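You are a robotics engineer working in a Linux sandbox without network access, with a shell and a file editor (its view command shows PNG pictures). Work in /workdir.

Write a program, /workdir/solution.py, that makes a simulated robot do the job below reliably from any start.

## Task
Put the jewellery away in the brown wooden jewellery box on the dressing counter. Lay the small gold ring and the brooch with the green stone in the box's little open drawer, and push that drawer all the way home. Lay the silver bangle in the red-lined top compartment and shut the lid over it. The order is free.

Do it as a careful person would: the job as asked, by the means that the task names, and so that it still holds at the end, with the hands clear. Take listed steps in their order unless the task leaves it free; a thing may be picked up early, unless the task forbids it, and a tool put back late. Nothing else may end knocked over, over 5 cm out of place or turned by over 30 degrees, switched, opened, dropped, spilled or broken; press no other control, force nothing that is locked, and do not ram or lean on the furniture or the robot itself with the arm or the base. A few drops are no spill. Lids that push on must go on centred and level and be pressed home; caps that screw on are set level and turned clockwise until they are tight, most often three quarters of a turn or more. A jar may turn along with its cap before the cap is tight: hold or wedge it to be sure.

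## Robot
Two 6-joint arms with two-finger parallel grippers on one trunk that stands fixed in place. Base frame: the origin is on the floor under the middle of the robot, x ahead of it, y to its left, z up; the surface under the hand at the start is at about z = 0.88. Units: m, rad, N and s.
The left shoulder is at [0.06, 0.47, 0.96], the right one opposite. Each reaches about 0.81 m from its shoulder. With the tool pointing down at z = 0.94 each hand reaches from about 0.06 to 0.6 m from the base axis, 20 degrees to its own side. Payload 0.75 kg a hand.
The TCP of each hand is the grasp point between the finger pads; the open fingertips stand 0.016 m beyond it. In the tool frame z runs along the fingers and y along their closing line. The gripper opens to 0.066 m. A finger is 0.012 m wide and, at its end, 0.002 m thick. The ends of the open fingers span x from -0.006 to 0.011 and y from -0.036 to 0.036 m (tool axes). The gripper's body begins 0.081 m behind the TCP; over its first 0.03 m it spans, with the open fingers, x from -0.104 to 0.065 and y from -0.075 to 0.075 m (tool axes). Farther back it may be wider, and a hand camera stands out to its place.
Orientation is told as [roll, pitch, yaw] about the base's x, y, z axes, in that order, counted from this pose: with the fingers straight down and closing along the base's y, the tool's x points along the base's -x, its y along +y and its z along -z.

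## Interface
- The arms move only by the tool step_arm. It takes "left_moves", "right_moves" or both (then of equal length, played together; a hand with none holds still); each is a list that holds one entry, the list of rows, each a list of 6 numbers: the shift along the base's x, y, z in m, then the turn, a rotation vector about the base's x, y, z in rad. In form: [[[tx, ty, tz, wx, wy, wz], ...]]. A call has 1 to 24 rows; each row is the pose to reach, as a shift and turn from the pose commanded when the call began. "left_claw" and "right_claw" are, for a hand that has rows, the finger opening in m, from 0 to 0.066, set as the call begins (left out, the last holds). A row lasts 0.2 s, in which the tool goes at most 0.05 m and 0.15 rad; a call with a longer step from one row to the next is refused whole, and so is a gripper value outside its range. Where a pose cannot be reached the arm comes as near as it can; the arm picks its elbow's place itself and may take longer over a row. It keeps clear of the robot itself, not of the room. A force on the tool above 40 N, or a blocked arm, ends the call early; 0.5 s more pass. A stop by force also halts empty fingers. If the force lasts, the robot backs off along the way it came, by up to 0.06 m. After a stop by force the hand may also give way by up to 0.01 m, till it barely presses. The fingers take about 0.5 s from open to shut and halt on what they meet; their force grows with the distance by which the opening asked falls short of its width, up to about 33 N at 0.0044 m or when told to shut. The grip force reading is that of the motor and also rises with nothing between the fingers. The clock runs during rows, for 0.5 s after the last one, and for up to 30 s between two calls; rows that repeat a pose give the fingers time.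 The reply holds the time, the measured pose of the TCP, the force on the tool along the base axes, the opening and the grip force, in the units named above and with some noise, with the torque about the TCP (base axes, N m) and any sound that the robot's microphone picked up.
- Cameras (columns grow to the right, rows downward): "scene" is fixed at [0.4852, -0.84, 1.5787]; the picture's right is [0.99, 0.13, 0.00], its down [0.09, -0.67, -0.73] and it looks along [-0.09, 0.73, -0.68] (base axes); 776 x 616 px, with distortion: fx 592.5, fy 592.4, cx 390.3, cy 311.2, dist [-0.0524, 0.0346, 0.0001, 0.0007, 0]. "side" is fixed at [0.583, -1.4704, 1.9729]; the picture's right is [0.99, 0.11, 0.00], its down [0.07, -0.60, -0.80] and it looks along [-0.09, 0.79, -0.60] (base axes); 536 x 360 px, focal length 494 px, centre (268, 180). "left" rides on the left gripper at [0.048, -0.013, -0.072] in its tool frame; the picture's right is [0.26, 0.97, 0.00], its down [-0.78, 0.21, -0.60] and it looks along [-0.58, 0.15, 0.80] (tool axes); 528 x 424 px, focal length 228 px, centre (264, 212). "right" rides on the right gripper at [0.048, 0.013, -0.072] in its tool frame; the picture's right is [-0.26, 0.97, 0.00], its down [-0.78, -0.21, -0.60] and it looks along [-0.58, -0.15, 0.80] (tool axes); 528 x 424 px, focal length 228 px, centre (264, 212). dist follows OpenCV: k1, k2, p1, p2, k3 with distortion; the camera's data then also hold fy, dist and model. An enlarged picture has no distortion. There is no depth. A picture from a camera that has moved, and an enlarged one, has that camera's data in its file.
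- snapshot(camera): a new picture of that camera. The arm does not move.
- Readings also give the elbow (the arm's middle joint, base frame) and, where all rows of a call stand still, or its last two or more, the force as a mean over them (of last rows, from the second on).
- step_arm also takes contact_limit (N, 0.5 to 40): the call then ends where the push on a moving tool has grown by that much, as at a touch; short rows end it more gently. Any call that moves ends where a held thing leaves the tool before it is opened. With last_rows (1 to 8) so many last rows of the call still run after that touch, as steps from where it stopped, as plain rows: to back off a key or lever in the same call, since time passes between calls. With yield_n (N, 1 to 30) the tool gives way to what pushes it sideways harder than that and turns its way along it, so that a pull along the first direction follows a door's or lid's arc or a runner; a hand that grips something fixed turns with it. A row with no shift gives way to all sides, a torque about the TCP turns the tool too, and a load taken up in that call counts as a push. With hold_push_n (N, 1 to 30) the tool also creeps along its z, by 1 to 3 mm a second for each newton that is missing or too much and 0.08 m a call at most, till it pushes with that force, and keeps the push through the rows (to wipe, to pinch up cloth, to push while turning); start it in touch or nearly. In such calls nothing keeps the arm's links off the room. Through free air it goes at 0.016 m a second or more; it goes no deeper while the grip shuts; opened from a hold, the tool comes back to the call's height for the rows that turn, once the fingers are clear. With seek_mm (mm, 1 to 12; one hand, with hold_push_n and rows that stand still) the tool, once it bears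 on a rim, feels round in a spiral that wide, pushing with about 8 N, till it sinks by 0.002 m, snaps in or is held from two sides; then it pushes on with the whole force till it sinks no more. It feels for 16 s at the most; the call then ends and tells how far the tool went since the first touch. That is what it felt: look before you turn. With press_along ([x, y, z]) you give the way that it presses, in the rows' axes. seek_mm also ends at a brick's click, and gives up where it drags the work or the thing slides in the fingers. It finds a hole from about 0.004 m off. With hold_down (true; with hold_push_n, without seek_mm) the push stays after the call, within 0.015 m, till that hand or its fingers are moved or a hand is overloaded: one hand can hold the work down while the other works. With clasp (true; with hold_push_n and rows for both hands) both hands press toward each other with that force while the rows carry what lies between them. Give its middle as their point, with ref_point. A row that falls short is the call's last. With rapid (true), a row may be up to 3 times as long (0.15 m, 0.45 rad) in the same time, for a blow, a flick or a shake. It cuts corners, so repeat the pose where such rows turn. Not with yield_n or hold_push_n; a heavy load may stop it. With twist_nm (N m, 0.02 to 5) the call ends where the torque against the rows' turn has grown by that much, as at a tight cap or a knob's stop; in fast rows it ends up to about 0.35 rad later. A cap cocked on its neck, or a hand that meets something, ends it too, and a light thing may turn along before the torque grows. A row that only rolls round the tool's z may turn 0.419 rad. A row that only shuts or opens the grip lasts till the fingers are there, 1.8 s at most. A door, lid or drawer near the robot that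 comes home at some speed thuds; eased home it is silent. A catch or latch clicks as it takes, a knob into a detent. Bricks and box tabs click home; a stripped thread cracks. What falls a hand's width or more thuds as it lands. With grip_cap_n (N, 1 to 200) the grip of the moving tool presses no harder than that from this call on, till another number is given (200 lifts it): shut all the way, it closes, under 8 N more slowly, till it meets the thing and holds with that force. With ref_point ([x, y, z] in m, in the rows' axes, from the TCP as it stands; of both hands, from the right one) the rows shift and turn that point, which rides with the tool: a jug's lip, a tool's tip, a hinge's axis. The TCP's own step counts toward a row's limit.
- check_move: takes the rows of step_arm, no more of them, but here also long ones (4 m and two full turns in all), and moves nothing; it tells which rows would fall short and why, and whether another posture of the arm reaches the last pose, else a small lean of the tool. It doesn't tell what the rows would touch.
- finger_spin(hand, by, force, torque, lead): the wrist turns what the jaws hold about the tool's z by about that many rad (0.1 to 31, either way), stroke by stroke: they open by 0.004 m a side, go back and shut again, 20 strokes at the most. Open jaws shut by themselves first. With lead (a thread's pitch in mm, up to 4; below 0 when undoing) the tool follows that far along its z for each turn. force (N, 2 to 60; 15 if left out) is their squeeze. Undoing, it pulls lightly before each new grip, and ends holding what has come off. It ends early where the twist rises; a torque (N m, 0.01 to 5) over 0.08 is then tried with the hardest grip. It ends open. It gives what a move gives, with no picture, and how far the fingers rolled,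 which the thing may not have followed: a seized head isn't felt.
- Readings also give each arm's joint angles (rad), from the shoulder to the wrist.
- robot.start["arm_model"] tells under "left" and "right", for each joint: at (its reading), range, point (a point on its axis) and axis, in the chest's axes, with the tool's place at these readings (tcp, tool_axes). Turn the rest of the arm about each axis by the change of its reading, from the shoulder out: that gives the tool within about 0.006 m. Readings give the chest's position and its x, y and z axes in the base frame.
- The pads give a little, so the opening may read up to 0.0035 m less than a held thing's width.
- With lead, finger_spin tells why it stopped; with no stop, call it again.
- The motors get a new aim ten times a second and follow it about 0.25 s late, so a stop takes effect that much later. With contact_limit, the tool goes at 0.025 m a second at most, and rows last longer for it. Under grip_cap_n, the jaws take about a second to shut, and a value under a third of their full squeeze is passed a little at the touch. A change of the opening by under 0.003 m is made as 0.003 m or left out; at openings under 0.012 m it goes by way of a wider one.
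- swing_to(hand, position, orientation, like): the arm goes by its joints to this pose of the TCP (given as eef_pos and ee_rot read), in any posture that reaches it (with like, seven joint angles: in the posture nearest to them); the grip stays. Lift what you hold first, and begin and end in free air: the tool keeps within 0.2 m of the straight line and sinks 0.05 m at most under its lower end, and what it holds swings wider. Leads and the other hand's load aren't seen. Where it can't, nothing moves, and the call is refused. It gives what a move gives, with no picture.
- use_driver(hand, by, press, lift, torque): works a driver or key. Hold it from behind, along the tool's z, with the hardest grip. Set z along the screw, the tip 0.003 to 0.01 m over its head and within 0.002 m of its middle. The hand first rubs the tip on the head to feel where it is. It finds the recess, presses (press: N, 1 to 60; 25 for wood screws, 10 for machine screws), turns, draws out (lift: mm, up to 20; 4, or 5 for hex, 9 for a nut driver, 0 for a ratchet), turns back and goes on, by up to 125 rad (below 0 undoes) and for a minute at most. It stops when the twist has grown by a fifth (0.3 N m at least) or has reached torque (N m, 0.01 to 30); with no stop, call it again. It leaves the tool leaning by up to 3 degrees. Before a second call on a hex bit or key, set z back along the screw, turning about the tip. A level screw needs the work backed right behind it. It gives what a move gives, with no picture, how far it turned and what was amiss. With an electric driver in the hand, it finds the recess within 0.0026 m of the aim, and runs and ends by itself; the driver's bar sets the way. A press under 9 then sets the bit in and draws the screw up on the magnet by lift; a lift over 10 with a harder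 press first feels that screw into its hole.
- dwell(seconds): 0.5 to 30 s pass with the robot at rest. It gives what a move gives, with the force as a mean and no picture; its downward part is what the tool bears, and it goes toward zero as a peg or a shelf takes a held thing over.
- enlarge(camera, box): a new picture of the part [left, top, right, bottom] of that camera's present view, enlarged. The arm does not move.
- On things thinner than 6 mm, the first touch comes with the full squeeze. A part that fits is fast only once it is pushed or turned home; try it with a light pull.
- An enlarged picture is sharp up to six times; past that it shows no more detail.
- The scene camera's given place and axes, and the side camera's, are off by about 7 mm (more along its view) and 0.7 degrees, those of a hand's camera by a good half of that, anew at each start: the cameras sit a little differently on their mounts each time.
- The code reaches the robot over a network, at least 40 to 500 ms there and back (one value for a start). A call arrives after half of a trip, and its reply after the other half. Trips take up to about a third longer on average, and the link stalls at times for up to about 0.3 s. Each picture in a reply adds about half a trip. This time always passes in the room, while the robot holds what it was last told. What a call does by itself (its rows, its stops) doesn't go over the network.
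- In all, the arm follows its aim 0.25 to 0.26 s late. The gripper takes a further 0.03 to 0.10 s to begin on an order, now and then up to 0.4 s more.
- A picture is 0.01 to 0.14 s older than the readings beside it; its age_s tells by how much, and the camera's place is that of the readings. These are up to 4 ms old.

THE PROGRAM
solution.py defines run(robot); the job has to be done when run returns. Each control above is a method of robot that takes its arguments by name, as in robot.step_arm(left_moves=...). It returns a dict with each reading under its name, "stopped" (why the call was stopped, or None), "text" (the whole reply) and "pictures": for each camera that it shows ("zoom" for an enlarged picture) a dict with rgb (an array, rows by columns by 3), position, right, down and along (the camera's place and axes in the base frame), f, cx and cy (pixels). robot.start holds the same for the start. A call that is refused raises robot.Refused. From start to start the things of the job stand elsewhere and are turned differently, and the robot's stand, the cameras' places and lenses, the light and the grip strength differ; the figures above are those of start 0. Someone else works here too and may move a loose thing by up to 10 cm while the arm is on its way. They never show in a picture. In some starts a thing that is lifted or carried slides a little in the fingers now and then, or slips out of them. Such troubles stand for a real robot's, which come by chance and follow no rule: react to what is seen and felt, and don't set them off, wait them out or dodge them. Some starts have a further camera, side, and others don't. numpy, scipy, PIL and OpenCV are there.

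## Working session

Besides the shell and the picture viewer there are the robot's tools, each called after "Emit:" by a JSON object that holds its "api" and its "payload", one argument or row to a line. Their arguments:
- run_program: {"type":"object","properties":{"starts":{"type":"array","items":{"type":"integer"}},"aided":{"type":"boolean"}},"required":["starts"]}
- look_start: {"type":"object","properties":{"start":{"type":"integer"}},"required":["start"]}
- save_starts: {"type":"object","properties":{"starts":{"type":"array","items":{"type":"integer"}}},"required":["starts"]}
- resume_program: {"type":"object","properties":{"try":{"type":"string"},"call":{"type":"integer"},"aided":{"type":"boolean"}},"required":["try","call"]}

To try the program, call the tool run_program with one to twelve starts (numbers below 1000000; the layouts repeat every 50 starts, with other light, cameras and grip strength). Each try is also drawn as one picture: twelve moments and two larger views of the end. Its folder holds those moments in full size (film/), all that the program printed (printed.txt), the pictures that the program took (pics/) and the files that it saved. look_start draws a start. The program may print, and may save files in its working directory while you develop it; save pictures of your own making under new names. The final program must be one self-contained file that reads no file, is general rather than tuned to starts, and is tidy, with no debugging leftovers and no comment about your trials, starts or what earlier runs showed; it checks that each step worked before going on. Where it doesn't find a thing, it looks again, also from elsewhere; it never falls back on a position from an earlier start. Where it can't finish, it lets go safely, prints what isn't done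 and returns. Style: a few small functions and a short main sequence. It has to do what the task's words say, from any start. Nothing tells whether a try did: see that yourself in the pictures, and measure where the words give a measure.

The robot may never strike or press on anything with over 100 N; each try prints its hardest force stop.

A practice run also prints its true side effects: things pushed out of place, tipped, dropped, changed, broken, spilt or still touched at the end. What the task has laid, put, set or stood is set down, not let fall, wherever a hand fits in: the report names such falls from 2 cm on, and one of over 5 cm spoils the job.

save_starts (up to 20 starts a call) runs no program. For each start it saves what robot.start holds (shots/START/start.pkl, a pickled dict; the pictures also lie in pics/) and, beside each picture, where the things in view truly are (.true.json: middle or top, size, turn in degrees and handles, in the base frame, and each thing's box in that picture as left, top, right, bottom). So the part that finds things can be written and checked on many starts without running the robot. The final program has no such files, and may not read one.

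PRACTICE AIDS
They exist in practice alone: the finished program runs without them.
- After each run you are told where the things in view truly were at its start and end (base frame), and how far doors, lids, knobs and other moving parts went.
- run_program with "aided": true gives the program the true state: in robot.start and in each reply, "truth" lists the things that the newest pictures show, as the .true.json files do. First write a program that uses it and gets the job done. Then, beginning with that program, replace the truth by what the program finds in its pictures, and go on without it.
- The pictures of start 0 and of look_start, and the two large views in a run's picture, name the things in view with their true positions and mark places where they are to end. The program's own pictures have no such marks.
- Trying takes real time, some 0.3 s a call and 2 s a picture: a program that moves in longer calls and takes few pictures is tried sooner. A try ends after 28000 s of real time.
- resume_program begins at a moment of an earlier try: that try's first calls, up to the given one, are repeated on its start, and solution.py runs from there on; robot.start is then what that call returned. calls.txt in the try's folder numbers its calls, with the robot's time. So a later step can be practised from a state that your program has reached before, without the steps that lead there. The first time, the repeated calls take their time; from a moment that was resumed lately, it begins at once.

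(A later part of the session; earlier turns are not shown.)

```bash
cat /tmp/bash_jobs.1000/151a152dcda5/stdout | tail -41
```

```text
    s=open('src/'+f).read();i=s.index(a);j=s.index(b,i);open('src/'+f,'w').write(s[:i]+new+s[j:])
0 [(ba, [(R, home, 107)]), (br, [(R, home, 74)]), (ri, [(R, home, 74)])]
1 [(ba, [(R, (360,0), 58), (L, home, 107)]), (br, [(R, (360,25), 59), (L, home, 115)]), (ri, [(R, (385,0), 58), (L, home, 114)])]
2 [(ba, [(R, (360,0), 58), (L, home, 109)]), (br, [(R, (360,0), 58), (L, home, 101)]), (ri, [(R, (385,0), 58), (L, home, 77)])]
3 [(ba, [(R, (360,-49), 58), (L, home, 105)]), (br, [(R, home, 103)]), (ri, [(R, home, 84)])]
4 [(ba, [(R, (360,0), 58), (L, home, 243)]), (br, [(R, (385,0), 59), (L, home, 106)]), (ri, [(R, (385,0), 58), (L, home, 102)])]
5 [(ba, [(R, home, 112)]), (br, [(R, home, 98)]), (ri, [(R, home, 85)])]
6 [(ba, [(R, home, 109)]), (br, [(R, home, 104)]), (ri, [(R, home, 100)])]
7 [(ba, [(R, (385,-24), 58), (L, home, 108)]), (br, [(R, (310,0), 59), (L, home, 94)]), (ri, [(R, (310,0), 59), (L, home, 91)])]
8 [(ba, [(R, home, 115)]), (br, [(R, home, 104)]), (ri, [(R, home, 105)])]
9 [(ba, [(R, (385,0), 58), (L, home, 112)]), (br, [(R, (360,-24), 58), (L, home, 76)]), (ri, [(R, (385,0), 58), (L, home, 78)])]
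10 [(ba, [(R, (385,-24), 57), (L, home, 106)]), (br, [(R, (310,0), 58), (L, home, 81)]), (ri, [(R, (310,0), 59), (L, home, 78)])]
11 [(ba, [(R, (310,-99), 58), (L, home, 256)]), (br, [(R, lid, 134), (L, home, 113)]), (ri, [(R, lid, 134), (L, home, 113)])]
12 [(ba, [(R, (285,-99), 59), (L, home, 217)]), (br, [(R, lid, 136), (L, home, 113)]), (ri, [(R, lid, 134), (L, home, 113)])]
13 [(ba, [(R, (260,150), 159), (L, home, 108)]), (br, [(R, lid, 133), (L, home, 113)]), (ri, [(R, lid, 133), (L, home, 113)])]
14 [(ba, [(R, home, 110)]), (br, [(R, home, 103)]), (ri, [(R, home, 72)])]
15 [(ba, [(R, (260,-124), 58), (L, home, 227)]), (br, [(R, lid, 136), (L, home, 113)]), (ri, [(R, lid, 135), (L, home, 113)])]
16 [(ba, [(R, home, 222)]), (br, [(R, lid, 133), (L, home, 114)]), (ri, [(R, lid, 133), (L, home, 114)])]
17 [(ba, [(R, home, 112)]), (br, [(R, home, 71)]), (ri, [(R, home, 69)])]
18 [(ba, [(R, (360,0), 58), (L, home, 109)]), (br, [(R, (385,0), 59), (L, home, 104)]), (ri, [(R, (385,0), 58), (L, home, 110)])]
19 [(ba, [(R, (310,25), 58), (L, home, 110)]), (br, [(R, (310,25), 58), (L, home, 79)]), (ri, [(R, (310,25), 59), (L, home, 79)])]
20 [(ba, [(R, (460,25), 77), (L, home, 113)]), (br, [(R, (460,25), 66), (L, home, 111)]), (ri, [(R, (460,50), 78), (L, home, 115)])]
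21 [(ba, [(R, (310,-99), 58), (L, home, 220)]), (br, [(R, (310,-99), 58), (L, home, 117)]), (ri, [(R, lid, 136), (L, home, 113)])]
22 [(ba, [(R, (385,-24), 58), (L, home, 108)]), (br, [(R, (360,0), 59), (L, home, 77)]), (ri, [(R, (360,0), 58), (L, home, 72)])]
23 [(ba, [(R, (360,-74), 58), (L, home, 110)]), (br, [(R, (360,0), 59), (L, home, 104)]), (ri, [(R, (360,0), 58), (L, home, 78)])]
24 [(ba, [(R, home, 100)]), (br, [(R, home, 67)]), (ri, [(R, home, 69)])]
25 [(ba, [(R, (360,0), 58), (L, home, 116)]), (br, [(R, home, 107)]), (ri, [(R, home, 103)])]
26 [(ba, [(R, home, 104)]), (br, [(R, home, 115)]), (ri, [(R, home, 103)])]
27 [(ba, [(R, home, 115)]), (br, [(R, (310,-74), 58), (L, home, 118)]), (ri, [(R, lid, 136), (L, home, 113)])]
28 [(ba, [(R, (310,25), 58), (L, home, 107)]), (br, [(R, (335,25), 59), (L, home, 81)]), (ri, [(R, (335,25), 58), (L, home, 75)])]
29 [(ba, [(R, (335,-74), 57), (L, home, 141)]), (br, [(R, (335,-49), 58), (L, home, 117)]), (ri, [(R, (410,0), 58), (L, home, 118)])]
30 [(ba, [(R, (360,-49), 58), (L, home, 220)]), (br, [(R, (360,-24), 59), (L, home, 118)]), (ri, [(R, (360,-24), 59), (L, home, 117)])]
31 [(ba, [(R, (335,-24), 58), (L, home, 105)]), (br, [(R, (310,0), 58), (L, home, 98)]), (ri, [(R, (310,25), 59), (L, home, 83)])]
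32 [(ba, [(R, (335,25), 58), (L, home, 107)]), (br, [(R, (310,50), 58), (L, home, 79)]), (ri, [(R, (310,50), 59), (L, home, 81)])]
33 [(ba, [(R, home, 115)]), (br, [(R, home, 77)]), (ri, [(R, home, 98)])]
34 [(ba, [(R, home, 121)]), (br, [(R, (310,-49), 58), (L, home, 80)]), (ri, [(R, home, 71)])]
35 [(ba, [(R, home, 107)]), (br, [(R, home, 74)]), (ri, [(R, home, 69)])]
36 [(ba, [(R, (385,-24), 58), (L, home, 112)]), (br, [(R, (360,-74), 58), (L, home, 101)]), (ri, [(R, (360,-74), 58), (L, home, 94)])]
37 [(ba, [(R, (360,0), 58), (L, home, 110)]), (br, [(R, home, 106)]), (ri, [(R, home, 105)])]
38 [(ba, [(R, home, 236)]), (br, [(R, lid, 136), (L, home, 113)]), (ri, [(R, lid, 133), (L, home, 113)])]
39 [(ba, [(R, home, 108)]), (br, [(R, home, 66)]), (ri, [(R, home, 70)])]
```

Emit:
{"api": "run_program", "payload": {
  "starts": [700,753,805,858,911,963,1015,1068,1120,1171,1222,1273],
  "aided": true
}}

```text
start 700: the program ran to its end; ended at 286 s after 168 calls; force stops 0; side effects: none; picture: runs/033_start700/film.png
truly, at the start (base frame, m): ring middle [0.575, -0.395, 0.887], turned 180.0 degrees; jewel box drawer top [0.35, -0.015, 0.891], turned -46.0 degrees; brooch middle [0.552, -0.357, 0.887], turned -160.0 degrees; jewellery box drawer middle [0.35, -0.015, 0.895], slid to 0.06 (shut 0.0, open 0.06); bangle middle [0.56, -0.46, 0.888], turned 180.0 degrees; jewel box top [0.396, 0.03, 0.919], turned -46.0 degrees; jewellery box lid middle [0.43, 0.063, 1.0], turned to 85.0 degrees (shut 0.0, open 85.0); heated roller middle [0.57, 0.46, 0.91], turned 180.0 degrees; gel brush middle [0.522, -0.18, 0.888], turned -178.0 degrees; jewellery box middle [0.396, 0.03, 0.914], turned -46.0 degrees; nail tip card middle [0.568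, -0.14, 0.885], turned -90.0 degrees; nail gel pot middle [0.59, -0.235, 0.891], turned 180.0 degrees; heated roller set switch middle [0.624, 0.451, 0.9], slid to -0.0 (shut 0.0, open 0.012); straightener arm middle [0.635, 0.59, 0.926], turned to -0.0 degrees (shut 0.0, open 8.0); heated roller middle [0.673, 0.467, 0.95], turned 180.0 degrees; heated roller middle [0.673, 0.415, 0.95], turned 180.0 degrees
truly, at the end (base frame, m): ring middle [0.408, 0.002, 0.894], turned -136.0 degrees; jewel box drawer top [0.393, 0.027, 0.891], turned -46.0 degrees; brooch middle [0.363, 0.04, 0.894], turned -173.0 degrees; jewellery box drawer middle [0.393, 0.026, 0.895], slid to 0.0 (shut 0.0, open 0.06); bangle middle [0.419, 0.011, 0.923], turned -139.0 degrees; jewel box top [0.396, 0.03, 0.919], turned -46.0 degrees; jewellery box lid middle [0.394, 0.028, 0.953], turned to -0.0 degrees (shut 0.0, open 85.0)
truly, parts that move: jewellery box drawer slides from 0 (shut) to 60 (open) mm: 60 at the start, -0 to 60 on the way, 0 at the end; jewellery box lid turns from 0 (shut) to 85 (open) degrees: 85 at the start, -0 to 85 on the way, -0 at the end; heated roller set switch slides from 0 (shut) to 12 (open) mm: -0 at the start, -0 to -0 on the way, -0 at the end; straightener arm turns from 0 (shut) to 8 (open) degrees: -0 at the start, -0 to -0 on the way, -0 at the end; heated roller set lid turns from 0 (shut) to 95 (open) degrees: -0 at the start, -0 to -0 on the way, -0 at the end; wax warmer dial turns from 0 (shut) to 120 (open) degrees: 0 at the start, 0 to 0 on the way, 0 at the end; wax warmer lid turns from 0 (shut) to 105 (open) degrees: -0 at the start, -0 to -0 on the way, -0 at the end; nail lamp button slides from 0 (shut) to 3 (open) mm: -0 at the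 start, -0 to -0 on the way, -0 at the end
The jewellery is put away.

start 753: the program ran to its end; ended at 316 s after 211 calls; force stops 0; side effects: none; picture: runs/033_start753/film.png
truly, at the start (base frame, m): ring middle [0.575, -0.295, 0.887], turned 180.0 degrees; jewel box drawer top [0.29, 0.099, 0.891], turned -33.0 degrees; brooch middle [0.552, -0.257, 0.887], turned -160.0 degrees; jewellery box drawer middle [0.29, 0.099, 0.895], slid to 0.06 (shut 0.0, open 0.06); bangle middle [0.56, -0.36, 0.888], turned 180.0 degrees; jewel box top [0.325, 0.153, 0.919], turned -33.0 degrees; jewellery box lid middle [0.351, 0.193, 1.0], turned to 85.0 degrees (shut 0.0, open 85.0); jewellery box middle [0.325, 0.153, 0.914], turned -33.0 degrees; toothpaste pump pump middle [0.565, -0.727, 1.027], slid to -0.0 (shut 0.0, open 0.012); wax pot middle [0.565, 0.13, 0.908], turned -90.0 degrees; toothpaste pump middle [0.57, -0.73, 0.943], turned -120.0 degrees; gel brush middle [0.522, -0.08, 0.888], turned -178.0 degrees; rinse bowl middle [0.568, -0.545, 0.91], turned 180.0 degrees; nail tip card middle [0.568, -0.04, 0.885], turned -90.0 degrees; night guard middle [0.582, -0.656, 0.885], turned -100.0 degrees; wax warmer dial middle [0.622, 0.13, 0.91], turned to 0.0 degrees (shut 0.0, open 120.0)
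truly, at the end (base frame, m): ring middle [0.339, 0.122, 0.894], turned -119.0 degrees; brooch middle [0.29, 0.152, 0.894], turned -160.0 degrees; jewellery box drawer middle [0.323, 0.149, 0.895], slid to 0.0 (shut 0.0, open 0.06); bangle middle [0.348, 0.144, 0.923], turned -112.0 degrees; jewel box top [0.325, 0.153, 0.919], turned -33.0 degrees; jewellery box lid middle [0.324, 0.15, 0.953], turned to -0.0 degrees (shut 0.0, open 85.0); toothpaste pump pump middle [0.565, -0.727, 1.027], slid to -0.0 (shut 0.0, open 0.012)
truly, parts that move: jewellery box drawer slides from 0 (shut) to 60 (open) mm: 60 at the start, -0 to 60 on the way, 0 at the end; jewellery box lid turns from 0 (shut) to 85 (open) degrees: 85 at the start, -0 to 85 on the way, -0 at the end; toothpaste pump pump slides from 0 (shut) to 12 (open) mm: -0 at the start, -0 to -0 on the way, -0 at the end; wax warmer dial turns from 0 (shut) to 120 (open) degrees: 0 at the start, 0 to 0 on the way, 0 at the end; wax warmer lid turns from 0 (shut) to 105 (open) degrees: -0 at the start, -0 to -0 on the way, -0 at the end; ultrasonic start button slides from 0 (shut) to 3 (open) mm: -0 at the start, -0 to -0 on the way, -0 at the end; ultrasonic cleaner lid turns from 0 (shut) to 105 (open) degrees: -0 at the start, -0 to -0 on the way, -0 at the end; nail lamp button slides from 0 (shut) to 3 (open) mm: -0 at the start, -0 to -0 on the way, -0 at the end
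The jewellery is put away.

start 805: the program ran to its end; ended at 277 s after 181 calls; force stops 0; side effects: none; picture: runs/033_start805/film.png
truly, at the start (base frame, m): ring middle [0.525, -0.345, 0.887], turned 180.0 degrees; jewel box drawer top [0.391, -0.069, 0.891], turned 90.0 degrees; brooch middle [0.502, -0.307, 0.887], turned -160.0 degrees; jewellery box drawer middle [0.392, -0.069, 0.895], slid to 0.06 (shut 0.0, open 0.06); bangle middle [0.51, -0.41, 0.888], turned -180.0 degrees; jewel box top [0.327, -0.069, 0.919], turned 90.0 degrees; jewellery box lid middle [0.279, -0.069, 1.0], turned to 85.0 degrees (shut 0.0, open 85.0); jewellery box middle [0.327, -0.069, 0.914], turned 90.0 degrees; heated roller middle [0.52, 0.51, 0.91], turned -180.0 degrees; gel brush middle [0.472, -0.13, 0.888], turned -178.0 degrees; trinket dish middle [0.51, -0.365, 0.887], turned -90.0 degrees; nail gel pot middle [0.54, -0.185, 0.891], turned 180.0 degrees; ultrasonic start button middle [0.584, -0.385, 0.918], slid to -0.0 (shut 0.0, open 0.003); heated roller set switch middle [0.574, 0.501, 0.9], slid to -0.0 (shut 0.0, open 0.012); heated roller middle [0.623, 0.465, 0.95], turned 180.0 degrees; heated roller middle [0.623, 0.517, 0.95], turned 180.0 degrees
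truly, at the end (base frame, m): ring middle [0.343, -0.052, 0.894], turned -27.0 degrees; jewel box drawer top [0.329, -0.071, 0.891], turned 89.0 degrees; brooch middle [0.317, -0.107, 0.894], turned -27.0 degrees; jewellery box drawer middle [0.329, -0.071, 0.895], slid to 0.0 (shut 0.0, open 0.06); bangle middle [0.323, -0.074, 0.923], turned -51.0 degrees; jewel box top [0.325, -0.071, 0.919], turned 89.0 degrees; jewellery box lid middle [0.328, -0.071, 0.953], turned to -0.0 degrees (shut 0.0, open 85.0); rinse bowl middle [0.518, -0.595, 0.91], turned -180.0 degrees; toothpaste pump pump middle [0.515, -0.777, 1.027], slid to -0.0 (shut 0.0, open 0.012); toothpaste pump middle [0.52, -0.78, 0.943], turned -120.0 degrees
truly, parts that move: jewellery box drawer slides from 0 (shut) to 60 (open) mm: 60 at the start, -0 to 60 on the way, 0 at the end; jewellery box lid turns from 0 (shut) to 85 (open) degrees: 85 at the start, -0 to 85 on the way, -0 at the end; ultrasonic start button slides from 0 (shut) to 3 (open) mm: -0 at the start, -0 to -0 on the way, -0 at the end; heated roller set switch slides from 0 (shut) to 12 (open) mm: -0 at the start, -0 to -0 on the way, -0 at the end; heated roller set lid turns from 0 (shut) to 95 (open) degrees: -0 at the start, -0 to -0 on the way, -0 at the end; straightener arm turns from 0 (shut) to 8 (open) degrees: -0 at the start, -0 to -0 on the way, -0 at the end; toothpaste pump pump slides from 0 (shut) to 12 (open) mm: -0 at the start, -0 to -0 on the way, -0 at the end; nail lamp button slides from 0 (shut) to 3 (open) mm: -0 at the start, -0 to -0 on the way, -0 at the end
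The jewellery is put away.

start 858: the program ran to its end; ended at 420 s after 224 calls; force stops 0; side effects: none; picture: runs/033_start858/film.png
truly, at the start (base frame, m): ring middle [0.525, -0.345, 0.887], turned 180.0 degrees; jewel box drawer top [0.229, 0.055, 0.891], turned -100.0 degrees; brooch middle [0.502, -0.307, 0.887], turned -160.0 degrees; jewellery box drawer middle [0.228, 0.056, 0.895], slid to 0.06 (shut 0.0, open 0.06); bangle middle [0.51, -0.41, 0.888], turned 180.0 degrees; jewel box top [0.292, 0.044, 0.919], turned -100.0 degrees; jewellery box lid middle [0.339, 0.035, 1.0], turned to 85.0 degrees (shut 0.0, open 85.0); jewellery box middle [0.292, 0.044, 0.914], turned -100.0 degrees; wax pot middle [0.515, 0.08, 0.908], turned -90.0 degrees; gel brush middle [0.472, -0.13, 0.888], turned -178.0 degrees; wax warmer dial middle [0.572, 0.08, 0.91], turned to 0.0 degrees (shut 0.0, open 120.0); nail gel pot middle [0.54, -0.185, 0.891], turned 180.0 degrees; nail tip card middle [0.518, -0.09, 0.885], turned -90.0 degrees; trinket dish middle [0.51, -0.365, 0.887], turned -90.0 degrees; face cloth middle [0.515, 0.27, 0.886], its own corners [[0.562, 0.371, 0.883], [0.56, 0.369, 0.889], [0.553, 0.173, 0.889], [0.558, 0.172, 0.883]], 54% lying open; wax warmer lid middle [0.662, 0.08, 1.004], turned to -0.0 degrees (shut 0.0, open 105.0)
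truly, at the end (base frame, m): ring middle [0.285, 0.067, 0.894], turned -177.0 degrees; brooch middle [0.272, 0.02, 0.894], turned 95.0 degrees; jewellery box drawer middle [0.288, 0.045, 0.895], slid to 0.0 (shut 0.0, open 0.06); bangle middle [0.29, 0.02, 0.923], turned -148.0 degrees; jewel box top [0.293, 0.044, 0.919], turned -100.0 degrees; jewellery box lid middle [0.29, 0.045, 0.953], turned to -0.0 degrees (shut 0.0, open 85.0); toothpaste pump pump middle [0.515, -0.777, 1.027], slid to -0.0 (shut 0.0, open 0.012); rinse bowl middle [0.518, -0.595, 0.91], turned 180.0 degrees; heated roller middle [0.52, 0.51, 0.91], turned 180.0 degrees; toothpaste pump middle [0.52, -0.78, 0.943], turned -120.0 degrees; night guard middle [0.532, -0.706, 0.885], turned -100.0 degrees
truly, parts that move: jewellery box drawer slides from 0 (shut) to 60 (open) mm: 60 at the start, -0 to 60 on the way, 0 at the end; jewellery box lid turns from 0 (shut) to 85 (open) degrees: 85 at the start, -0 to 85 on the way, -0 at the end; wax warmer dial turns from 0 (shut) to 120 (open) degrees: 0 at the start, 0 to 0 on the way, 0 at the end; wax warmer lid turns from 0 (shut) to 105 (open) degrees: -0 at the start, -0 to -0 on the way, -0 at the end; toothpaste pump pump slides from 0 (shut) to 12 (open) mm: -0 at the start, -0 to -0 on the way, -0 at the end; ultrasonic start button slides from 0 (shut) to 3 (open) mm: -0 at the start, -0 to -0 on the way, -0 at the end; ultrasonic cleaner lid turns from 0 (shut) to 105 (open) degrees: -0 at the start, -0 to -0 on the way, -0 at the end; nail lamp button slides from 0 (shut) to 3 (open) mm: -0 at the start, -0 to -0 on the way, -0 at the end
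Trouble: the box is not as it was.
The jewellery is put away.

start 911: the program ran to its end; ended at 462 s after 284 calls; force stops 0; side effects: none; picture: runs/033_start911/film.png
truly, at the start (base frame, m): ring middle [0.525, -0.345, 0.887], turned 180.0 degrees; jewel box drawer top [0.387, 0.079, 0.891], turned 135.0 degrees; brooch middle [0.502, -0.307, 0.887], turned -160.0 degrees; jewellery box drawer middle [0.388, 0.079, 0.895], slid to 0.06 (shut 0.0, open 0.06); bangle middle [0.51, -0.41, 0.888], turned 180.0 degrees; jewel box top [0.342, 0.034, 0.919], turned 135.0 degrees; jewellery box lid middle [0.308, 0.0, 1.0], turned to 85.0 degrees (shut 0.0, open 85.0); jewellery box middle [0.342, 0.034, 0.914], turned 135.0 degrees; gel brush middle [0.472, -0.13, 0.888], turned -178.0 degrees; wax pot middle [0.515, 0.08, 0.908], turned -90.0 degrees; nail tip card middle [0.518, -0.09, 0.885], turned -90.0 degrees; wax warmer dial middle [0.572, 0.08, 0.91], turned to 0.0 degrees (shut 0.0, open 120.0); nail gel pot middle [0.54, -0.185, 0.891], turned 180.0 degrees; face cloth middle [0.515, 0.27, 0.886], its own corners [[0.562, 0.371, 0.883], [0.56, 0.369, 0.889], [0.553, 0.173, 0.889], [0.558, 0.172, 0.883]], 54% lying open; wax warmer lid middle [0.662, 0.08, 1.004], turned to -0.0 degrees (shut 0.0, open 105.0); facial steamer switch middle [0.576, 0.266, 0.915], slid to 0.0 (shut 0.0, open 0.012)
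truly, at the end (base frame, m): ring middle [0.34, 0.059, 0.894], turned 126.0 degrees; jewel box drawer top [0.345, 0.037, 0.891], turned 135.0 degrees; brooch middle [0.376, 0.029, 0.894], turned -117.0 degrees; jewellery box drawer middle [0.345, 0.037, 0.895], slid to 0.0 (shut 0.0, open 0.06); bangle middle [0.327, 0.049, 0.923], turned 120.0 degrees; jewel box top [0.342, 0.034, 0.919], turned 135.0 degrees; jewellery box lid middle [0.344, 0.036, 0.953], turned to -0.0 degrees (shut 0.0, open 85.0); rinse bowl middle [0.518, -0.595, 0.91], turned 180.0 degrees; toothpaste pump pump middle [0.515, -0.777, 1.027], slid to -0.0 (shut 0.0, open 0.012); heated roller middle [0.52, 0.51, 0.91], turned 180.0 degrees; toothpaste pump middle [0.52, -0.78, 0.943], turned -120.0 degrees; night guard middle [0.532, -0.706, 0.885], turned -100.0 degrees
truly, parts that move: jewellery box drawer slides from 0 (shut) to 60 (open) mm: 60 at the start, -0 to 60 on the way, 0 at the end; jewellery box lid turns from 0 (shut) to 85 (open) degrees: 85 at the start, -0 to 85 on the way, -0 at the end; wax warmer dial turns from 0 (shut) to 120 (open) degrees: 0 at the start, 0 to 0 on the way, 0 at the end; wax warmer lid turns from 0 (shut) to 105 (open) degrees: -0 at the start, -0 to -0 on the way, -0 at the end; facial steamer switch slides from 0 (shut) to 12 (open) mm: 0 at the start, 0 to 0 on the way, 0 at the end; nail lamp button slides from 0 (shut) to 3 (open) mm: -0 at the start, -0 to -0 on the way, -0 at the end; toothpaste pump pump slides from 0 (shut) to 12 (open) mm: -0 at the start, -0 to -0 on the way, -0 at the end; ultrasonic start button slides from 0 (shut) to 3 (open) mm: -0 at the start, -0 to -0 on the way, -0 at the end
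The jewellery is put away.

start 963: the program ran to its end; ended at 518 s after 282 calls; force stops 0; side effects: none; picture: runs/033_start963/film.png
truly, at the start (base frame, m): ring middle [0.525, -0.395, 0.887], turned 180.0 degrees; jewel box drawer top [0.336, 0.014, 0.891], turned 154.0 degrees; brooch middle [0.502, -0.357, 0.887], turned -160.0 degrees; jewellery box drawer middle [0.336, 0.014, 0.895], slid to 0.06 (shut 0.0, open 0.06); bangle middle [0.51, -0.46, 0.888], turned -180.0 degrees; jewel box top [0.308, -0.044, 0.919], turned 154.0 degrees; jewellery box lid middle [0.287, -0.087, 1.0], turned to 85.0 degrees (shut 0.0, open 85.0); jewellery box middle [0.308, -0.044, 0.914], turned 154.0 degrees; heated roller middle [0.52, 0.46, 0.91], turned -180.0 degrees; gel brush middle [0.472, -0.18, 0.888], turned -178.0 degrees; nail tip card middle [0.518, -0.14, 0.885], turned -90.0 degrees; nail gel pot middle [0.54, -0.235, 0.891], turned 180.0 degrees; heated roller middle [0.623, 0.467, 0.95], turned 180.0 degrees; straightener arm middle [0.585, 0.59, 0.926], turned to -0.0 degrees (shut 0.0, open 8.0); heated roller middle [0.623, 0.415, 0.95], turned 180.0 degrees; heated roller middle [0.623, 0.363, 0.95], turned 180.0 degrees
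truly, at the end (base frame, m): ring middle [0.334, -0.041, 0.894], turned 171.0 degrees; jewel box drawer top [0.31, -0.04, 0.891], turned 154.0 degrees; brooch middle [0.291, -0.016, 0.894], turned -177.0 degrees; jewellery box drawer middle [0.31, -0.04, 0.895], slid to 0.0 (shut 0.0, open 0.06); bangle middle [0.306, -0.046, 0.923], turned -78.0 degrees; jewel box top [0.308, -0.044, 0.919], turned 154.0 degrees; jewellery box lid middle [0.309, -0.041, 0.953], turned to -0.0 degrees (shut 0.0, open 85.0); rinse bowl middle [0.518, -0.645, 0.91], turned -180.0 degrees; heated roller middle [0.52, 0.46, 0.91], turned -180.0 degrees; hair dryer filter grille middle [0.51, 0.762, 0.924], turned to -0.0 degrees (shut 0.0, open 110.0); toothpaste pump pump middle [0.515, -0.827, 1.027], slid to -0.0 (shut 0.0, open 0.012)
truly, parts that move: jewellery box drawer slides from 0 (shut) to 60 (open) mm: 60 at the start, -0 to 60 on the way, 0 at the end; jewellery box lid turns from 0 (shut) to 85 (open) degrees: 85 at the start, -0 to 85 on the way, -0 at the end; straightener arm turns from 0 (shut) to 8 (open) degrees: -0 at the start, -0 to -0 on the way, -0 at the end; heated roller set lid turns from 0 (shut) to 95 (open) degrees: -0 at the start, -0 to -0 on the way, -0 at the end; hair dryer filter grille turns from 0 (shut) to 110 (open) degrees: -0 at the start, -0 to -0 on the way, -0 at the end; toothpaste pump pump slides from 0 (shut) to 12 (open) mm: -0 at the start, -0 to -0 on the way, -0 at the end; nail lamp button slides from 0 (shut) to 3 (open) mm: -0 at the start, -0 to -0 on the way, -0 at the end; ultrasonic cleaner lid turns from 0 (shut) to 105 (open) degrees: -0 at the start, -0 to -0 on the way, -0 at the end
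The jewellery is put away.

start 1015: the program ran to its end; ended at 445 s after 282 calls; force stops 0; side effects: none; picture: runs/033_start1015/film.png
truly, at the start (base frame, m): ring middle [0.525, -0.295, 0.887], turned 180.0 degrees; jewel box drawer top [0.289, 0.097, 0.891], turned -180.0 degrees; brooch middle [0.502, -0.257, 0.887], turned -160.0 degrees; jewellery box drawer middle [0.289, 0.097, 0.895], slid to 0.06 (shut 0.0, open 0.06); bangle middle [0.51, -0.36, 0.888], turned 180.0 degrees; jewel box top [0.289, 0.033, 0.919], turned -180.0 degrees; jewellery box lid middle [0.289, -0.015, 1.0], turned to 85.0 degrees (shut 0.0, open 85.0); jewellery box middle [0.289, 0.033, 0.914], turned -180.0 degrees; gel brush middle [0.472, -0.08, 0.888], turned -178.0 degrees; heated roller middle [0.52, 0.56, 0.91], turned 180.0 degrees; nail gel pot middle [0.54, -0.135, 0.891], turned 180.0 degrees; trinket dish middle [0.51, -0.315, 0.887], turned -90.0 degrees; face cloth middle [0.515, 0.32, 0.886], its own corners [[0.562, 0.421, 0.883], [0.56, 0.419, 0.889], [0.553, 0.223, 0.889], [0.558, 0.222, 0.883]], 54% lying open; nail tip card middle [0.518, -0.04, 0.885], turned -90.0 degrees; heated roller middle [0.623, 0.463, 0.95], turned 180.0 degrees; heated roller set switch middle [0.574, 0.551, 0.9], slid to -0.0 (shut 0.0, open 0.012)
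truly, at the end (base frame, m): ring middle [0.27, 0.048, 0.894], turned -126.0 degrees; brooch middle [0.318, 0.051, 0.894], turned 51.0 degrees; jewellery box drawer middle [0.29, 0.037, 0.895], slid to 0.0 (shut 0.0, open 0.06); bangle middle [0.26, 0.029, 0.923], turned -129.0 degrees; jewel box top [0.29, 0.032, 0.919], turned -180.0 degrees; jewellery box lid middle [0.29, 0.035, 0.953], turned to -0.0 degrees (shut 0.0, open 85.0); toothpaste pump pump middle [0.515, -0.727, 1.027], slid to -0.0 (shut 0.0, open 0.012); heated roller middle [0.52, 0.56, 0.91], turned 180.0 degrees; rinse bowl middle [0.518, -0.545, 0.91], turned 180.0 degrees; toothpaste pump middle [0.52, -0.73, 0.943], turned -120.0 degrees; night guard middle [0.532, -0.656, 0.885], turned -100.0 degrees
truly, parts that move: jewellery box drawer slides from 0 (shut) to 60 (open) mm: 60 at the start, -0 to 60 on the way, 0 at the end; jewellery box lid turns from 0 (shut) to 85 (open) degrees: 85 at the start, -0 to 85 on the way, -0 at the end; heated roller set switch slides from 0 (shut) to 12 (open) mm: -0 at the start, -0 to -0 on the way, -0 at the end; toothpaste pump pump slides from 0 (shut) to 12 (open) mm: -0 at the start, -0 to -0 on the way, -0 at the end; heated roller set lid turns from 0 (shut) to 95 (open) degrees: -0 at the start, -0 to -0 on the way, -0 at the end; wax warmer dial turns from 0 (shut) to 120 (open) degrees: 0 at the start, 0 to 0 on the way, 0 at the end; wax warmer lid turns from 0 (shut) to 105 (open) degrees: -0 at the start, -0 to -0 on the way, -0 at the end; ultrasonic start button slides from 0 (shut) to 3 (open) mm: -0 at the start, -0 to -0 on the way, -0 at the end
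The jewellery is put away.

start 1068: the program ran to its end; ended at 1016 s after 603 calls; force stops 0; side effects: gold ring on the floor; picture: runs/033_start1068/film.png
truly, at the start (base frame, m): ring middle [0.575, -0.195, 0.887], turned 180.0 degrees; jewel box drawer top [0.248, 0.173, 0.891], turned -95.0 degrees; brooch middle [0.552, -0.157, 0.887], turned -160.0 degrees; jewellery box drawer middle [0.248, 0.173, 0.895], slid to 0.06 (shut 0.0, open 0.06); bangle middle [0.56, -0.26, 0.888], turned -180.0 degrees; jewel box top [0.312, 0.167, 0.919], turned -95.0 degrees; jewellery box lid middle [0.36, 0.163, 1.0], turned to 85.0 degrees (shut 0.0, open 85.0); jewellery box middle [0.312, 0.167, 0.914], turned -95.0 degrees; toothpaste pump pump middle [0.565, -0.627, 1.027], slid to -0.0 (shut 0.0, open 0.012); wax pot middle [0.565, 0.23, 0.908], turned -90.0 degrees; rinse bowl middle [0.568, -0.445, 0.91], turned -180.0 degrees; gel brush middle [0.522, 0.02, 0.888], turned -178.0 degrees; toothpaste pump middle [0.57, -0.63, 0.943], turned -120.0 degrees; nail tip card middle [0.568, 0.06, 0.885], turned -90.0 degrees; wax warmer dial middle [0.622, 0.23, 0.91], turned to 0.0 degrees (shut 0.0, open 120.0); night guard middle [0.582, -0.555, 0.885], turned -100.0 degrees
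truly, at the end (base frame, m): jewel box drawer top [0.249, 0.172, 0.891], turned -95.0 degrees; brooch middle [0.239, 0.201, 0.894], turned -111.0 degrees; jewellery box drawer middle [0.248, 0.172, 0.895], slid to 0.06 (shut 0.0, open 0.06); jewellery box lid middle [0.31, 0.167, 0.953], turned to -0.0 degrees (shut 0.0, open 85.0); toothpaste pump pump middle [0.565, -0.627, 1.027], slid to -0.0 (shut 0.0, open 0.012)
truly, parts that move: jewellery box drawer slides from 0 (shut) to 60 (open) mm: 60 at the start, 60 to 60 on the way, 60 at the end; jewellery box lid turns from 0 (shut) to 85 (open) degrees: 85 at the start, -0 to 85 on the way, -0 at the end; toothpaste pump pump slides from 0 (shut) to 12 (open) mm: -0 at the start, -0 to -0 on the way, -0 at the end; wax warmer dial turns from 0 (shut) to 120 (open) degrees: 0 at the start, 0 to 0 on the way, 0 at the end; wax warmer lid turns from 0 (shut) to 105 (open) degrees: -0 at the start, -0 to -0 on the way, -0 at the end; ultrasonic start button slides from 0 (shut) to 3 (open) mm: -0 at the start, -0 to -0 on the way, -0 at the end; ultrasonic cleaner lid turns from 0 (shut) to 105 (open) degrees: -0 at the start, -0 to -0 on the way, -0 at the end; nail lamp button slides from 0 (shut) to 3 (open) mm: -0 at the start, -0 to -0 on the way, -0 at the end
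Trouble: the ring is not to be seen.
Trouble: the ring is not to be seen.
Trouble: the ring is not to be seen.
Trouble: the ring is not to be seen.
Trouble: the ring is not to be seen.
Trouble: the ring is not to be seen.
Trouble: the ring is not to be seen.
Trouble: the ring is not to be seen.
Not done: lay the ring in the drawer; shut the drawer.

start 1120: the program ran to its end; ended at 591 s after 356 calls; force stops 1, the hardest at 40 N; side effects: none; picture: runs/033_start1120/film.png
truly, at the start (base frame, m): ring middle [0.675, -0.195, 0.887], turned 180.0 degrees; jewel box drawer top [0.352, 0.169, 0.891], turned -69.0 degrees; brooch middle [0.652, -0.157, 0.887], turned -160.0 degrees; jewellery box drawer middle [0.352, 0.169, 0.895], slid to 0.06 (shut 0.0, open 0.06); bangle middle [0.66, -0.26, 0.888], turned -180.0 degrees; jewel box top [0.412, 0.192, 0.919], turned -69.0 degrees; jewellery box lid middle [0.457, 0.209, 1.0], turned to 85.0 degrees (shut 0.0, open 85.0); jewellery box middle [0.412, 0.192, 0.914], turned -69.0 degrees; toothpaste pump pump middle [0.665, -0.627, 1.027], slid to -0.0 (shut 0.0, open 0.012); toothpaste pump middle [0.67, -0.63, 0.943], turned -120.0 degrees
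truly, at the end (base frame, m): ring middle [0.401, 0.198, 0.894], turned -132.0 degrees; jewel box drawer top [0.411, 0.191, 0.891], turned -69.0 degrees; brooch middle [0.408, 0.153, 0.894], turned -90.0 degrees; jewellery box drawer middle [0.41, 0.191, 0.895], slid to 0.0 (shut 0.0, open 0.06); bangle middle [0.42, 0.194, 0.923], turned -75.0 degrees; jewel box top [0.415, 0.193, 0.919], turned -69.0 degrees; jewellery box lid middle [0.412, 0.192, 0.953], turned to -0.0 degrees (shut 0.0, open 85.0)
truly, parts that move: jewellery box drawer slides from 0 (shut) to 60 (open) mm: 60 at the start, 0 to 60 on the way, 0 at the end; jewellery box lid turns from 0 (shut) to 85 (open) degrees: 85 at the start, -0 to 85 on the way, -0 at the end; toothpaste pump pump slides from 0 (shut) to 12 (open) mm: -0 at the start, -0 to -0 on the way, -0 at the end; wax warmer dial turns from 0 (shut) to 120 (open) degrees: 0 at the start, 0 to 0 on the way, 0 at the end; ultrasonic start button slides from 0 (shut) to 3 (open) mm: -0 at the start, -0 to -0 on the way, -0 at the end; ultrasonic cleaner lid turns from 0 (shut) to 105 (open) degrees: -0 at the start, -0 to -0 on the way, -0 at the end; nail lamp button slides from 0 (shut) to 3 (open) mm: -0 at the start, -0 to -0 on the way, -0 at the end; water flosser dial turns from 0 (shut) to 120 (open) degrees: 0 at the start, 0 to 0 on the way, 0 at the end
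Trouble: the brooch is not where it was.
Trouble: the left arm was stopped: stopped in row 10 (left hand): the held thing left the tool; the commanded pose is now the measured one.
Trouble: the right arm was stopped: stopped in row 1 (right hand): the force on the tool passed its limit at 40 N (the readings are from after the stop); the commanded pose is now the measured one.
The jewellery is put away.

start 1171: the program ran to its end; ended at 521 s after 295 calls; force stops 0; side effects: none; picture: runs/033_start1171/film.png
truly, at the start (base frame, m): ring middle [0.525, -0.395, 0.887], turned 180.0 degrees; jewel box drawer top [0.26, 0.129, 0.891], turned -159.0 degrees; brooch middle [0.502, -0.357, 0.887], turned -160.0 degrees; jewellery box drawer middle [0.259, 0.129, 0.895], slid to 0.06 (shut 0.0, open 0.06); bangle middle [0.51, -0.46, 0.888], turned -180.0 degrees; jewel box top [0.282, 0.069, 0.919], turned -159.0 degrees; jewellery box lid middle [0.299, 0.024, 1.0], turned to 85.0 degrees (shut 0.0, open 85.0); jewellery box middle [0.282, 0.069, 0.914], turned -159.0 degrees; gel brush middle [0.472, -0.18, 0.888], turned -178.0 degrees; wax pot middle [0.515, 0.03, 0.908], turned -90.0 degrees; nail tip card middle [0.518, -0.14, 0.885], turned -90.0 degrees; face cloth middle [0.514, 0.22, 0.886], its own corners [[0.561, 0.321, 0.883], [0.56, 0.32, 0.889], [0.552, 0.123, 0.889], [0.558, 0.122, 0.883]], 54% lying open; wax warmer dial middle [0.572, 0.03, 0.91], turned to 0.0 degrees (shut 0.0, open 120.0); nail gel pot middle [0.54, -0.235, 0.891], turned 180.0 degrees; facial steamer switch middle [0.576, 0.216, 0.915], slid to 0.0 (shut 0.0, open 0.012); wax warmer lid middle [0.662, 0.03, 1.004], turned to -0.0 degrees (shut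 0.0, open 105.0)
truly, at the end (base frame, m): ring middle [0.295, 0.089, 0.894], turned -120.0 degrees; jewel box drawer top [0.281, 0.073, 0.891], turned -159.0 degrees; brooch middle [0.248, 0.079, 0.894], turned -117.0 degrees; jewellery box drawer middle [0.281, 0.073, 0.895], slid to 0.0 (shut 0.0, open 0.06); bangle middle [0.281, 0.068, 0.923], turned -129.0 degrees; jewel box top [0.282, 0.069, 0.919], turned -159.0 degrees; jewellery box lid middle [0.281, 0.072, 0.953], turned to -0.0 degrees (shut 0.0, open 85.0); rinse bowl middle [0.518, -0.645, 0.91], turned -180.0 degrees; hair dryer filter grille middle [0.51, 0.762, 0.924], turned to -0.0 degrees (shut 0.0, open 110.0); heated roller middle [0.52, 0.46, 0.91], turned -180.0 degrees; toothpaste pump pump middle [0.515, -0.827, 1.027], slid to -0.0 (shut 0.0, open 0.012)
truly, parts that move: jewellery box drawer slides from 0 (shut) to 60 (open) mm: 60 at the start, -0 to 60 on the way, 0 at the end; jewellery box lid turns from 0 (shut) to 85 (open) degrees: 85 at the start, -0 to 85 on the way, -0 at the end; wax warmer dial turns from 0 (shut) to 120 (open) degrees: 0 at the start, 0 to 0 on the way, 0 at the end; facial steamer switch slides from 0 (shut) to 12 (open) mm: 0 at the start, 0 to 0 on the way, 0 at the end; wax warmer lid turns from 0 (shut) to 105 (open) degrees: -0 at the start, -0 to -0 on the way, -0 at the end; toothpaste pump pump slides from 0 (shut) to 12 (open) mm: -0 at the start, -0 to -0 on the way, -0 at the end; hair dryer filter grille turns from 0 (shut) to 110 (open) degrees: -0 at the start, -0 to -0 on the way, -0 at the end; ultrasonic start button slides from 0 (shut) to 3 (open) mm: -0 at the start, -0 to -0 on the way, -0 at the end
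Trouble: the bangle is not where it was.
The jewellery is put away.

start 1222: the program ran to its end; ended at 408 s after 285 calls; force stops 0; side effects: none; picture: runs/033_start1222/film.png
truly, at the start (base frame, m): ring middle [0.575, -0.195, 0.887], turned 180.0 degrees; jewel box drawer top [0.368, 0.218, 0.891], turned 122.0 degrees; brooch middle [0.552, -0.157, 0.887], turned -160.0 degrees; jewellery box drawer middle [0.369, 0.218, 0.895], slid to 0.06 (shut 0.0, open 0.06); bangle middle [0.56, -0.26, 0.888], turned -180.0 degrees; jewel box top [0.314, 0.184, 0.919], turned 122.0 degrees; jewellery box lid middle [0.274, 0.159, 1.0], turned to 85.0 degrees (shut 0.0, open 85.0); jewellery box middle [0.314, 0.184, 0.914], turned 122.0 degrees; toothpaste pump pump middle [0.565, -0.627, 1.027], slid to -0.0 (shut 0.0, open 0.012); wax pot middle [0.565, 0.23, 0.908], turned -90.0 degrees; rinse bowl middle [0.568, -0.445, 0.91], turned -180.0 degrees; gel brush middle [0.522, 0.02, 0.888], turned -178.0 degrees; toothpaste pump middle [0.57, -0.63, 0.943], turned -120.0 degrees; nail tip card middle [0.568, 0.06, 0.885], turned -90.0 degrees; night guard middle [0.582, -0.555, 0.885], turned -100.0 degrees; wax warmer dial middle [0.622, 0.23, 0.91], turned to 0.0 degrees (shut 0.0, open 120.0)
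truly, at the end (base frame, m): ring middle [0.344, 0.169, 0.894], turned -144.0 degrees; jewel box drawer top [0.317, 0.186, 0.891], turned 123.0 degrees; brooch middle [0.313, 0.217, 0.894], turned -87.0 degrees; jewellery box drawer middle [0.317, 0.187, 0.895], slid to 0.0 (shut 0.0, open 0.06); bangle middle [0.323, 0.164, 0.923], turned -133.0 degrees; jewel box top [0.314, 0.184, 0.919], turned 123.0 degrees; jewellery box lid middle [0.316, 0.186, 0.953], turned to -0.0 degrees (shut 0.0, open 85.0); toothpaste pump pump middle [0.565, -0.627, 1.027], slid to -0.0 (shut 0.0, open 0.012)
truly, parts that move: jewellery box drawer slides from 0 (shut) to 60 (open) mm: 60 at the start, -0 to 60 on the way, 0 at the end; jewellery box lid turns from 0 (shut) to 85 (open) degrees: 85 at the start, -0 to 85 on the way, -0 at the end; toothpaste pump pump slides from 0 (shut) to 12 (open) mm: -0 at the start, -0 to -0 on the way, -0 at the end; wax warmer dial turns from 0 (shut) to 120 (open) degrees: 0 at the start, 0 to 0 on the way, 0 at the end; wax warmer lid turns from 0 (shut) to 105 (open) degrees: -0 at the start, -0 to -0 on the way, -0 at the end; nail lamp button slides from 0 (shut) to 3 (open) mm: -0 at the start, -0 to -0 on the way, -0 at the end; ultrasonic start button slides from 0 (shut) to 3 (open) mm: -0 at the start, -0 to -0 on the way, -0 at the end; ultrasonic cleaner lid turns from 0 (shut) to 105 (open) degrees: -0 at the start, -0 to -0 on the way, -0 at the end
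The jewellery is put away.

start 1273: the program ran to its end; ended at 402 s after 276 calls; force stops 0; side effects: none; picture: runs/033_start1273/film.png
truly, at the start (base frame, m): ring middle [0.575, -0.195, 0.887], turned 180.0 degrees; jewel box drawer top [0.341, 0.232, 0.891], turned 157.0 degrees; brooch middle [0.552, -0.157, 0.887], turned -160.0 degrees; jewellery box drawer middle [0.341, 0.233, 0.895], slid to 0.06 (shut 0.0, open 0.06); bangle middle [0.56, -0.26, 0.888], turned -180.0 degrees; jewel box top [0.316, 0.173, 0.919], turned 157.0 degrees; jewellery box lid middle [0.298, 0.129, 1.0], turned to 85.0 degrees (shut 0.0, open 85.0); jewellery box middle [0.316, 0.173, 0.914], turned 157.0 degrees; toothpaste pump pump middle [0.565, -0.627, 1.027], slid to -0.0 (shut 0.0, open 0.012); wax pot middle [0.565, 0.23, 0.908], turned -90.0 degrees; rinse bowl middle [0.568, -0.445, 0.91], turned -180.0 degrees; toothpaste pump middle [0.57, -0.63, 0.943], turned -120.0 degrees; gel brush middle [0.522, 0.02, 0.888], turned -178.0 degrees; nail tip card middle [0.568, 0.06, 0.885], turned -90.0 degrees; wax warmer dial middle [0.622, 0.23, 0.91], turned to 0.0 degrees (shut 0.0, open 120.0); night guard middle [0.582, -0.555, 0.885], turned -100.0 degrees
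truly, at the end (base frame, m): ring middle [0.338, 0.177, 0.894], turned -142.0 degrees; jewel box drawer top [0.318, 0.176, 0.891], turned 157.0 degrees; brooch middle [0.295, 0.197, 0.894], turned -118.0 degrees; jewellery box drawer middle [0.318, 0.177, 0.895], slid to 0.0 (shut 0.0, open 0.06); bangle middle [0.338, 0.158, 0.923], turned -173.0 degrees; jewel box top [0.316, 0.172, 0.919], turned 157.0 degrees; jewellery box lid middle [0.317, 0.175, 0.953], turned to -0.0 degrees (shut 0.0, open 85.0); toothpaste pump pump middle [0.565, -0.627, 1.027], slid to -0.0 (shut 0.0, open 0.012); toothpaste pump middle [0.57, -0.63, 0.943], turned -120.0 degrees
truly, parts that move: jewellery box drawer slides from 0 (shut) to 60 (open) mm: 60 at the start, -0 to 60 on the way, 0 at the end; jewellery box lid turns from 0 (shut) to 85 (open) degrees: 85 at the start, -0 to 85 on the way, -0 at the end; toothpaste pump pump slides from 0 (shut) to 12 (open) mm: -0 at the start, -0 to -0 on the way, -0 at the end; wax warmer dial turns from 0 (shut) to 120 (open) degrees: 0 at the start, 0 to 0 on the way, 0 at the end; wax warmer lid turns from 0 (shut) to 105 (open) degrees: -0 at the start, -0 to -0 on the way, -0 at the end; nail lamp button slides from 0 (shut) to 3 (open) mm: -0 at the start, -0 to -0 on the way, -0 at the end; ultrasonic start button slides from 0 (shut) to 3 (open) mm: -0 at the start, -0 to -0 on the way, -0 at the end; ultrasonic cleaner lid turns from 0 (shut) to 105 (open) degrees: -0 at the start, -0 to -0 on the way, -0 at the end
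The jewellery is put away.
```

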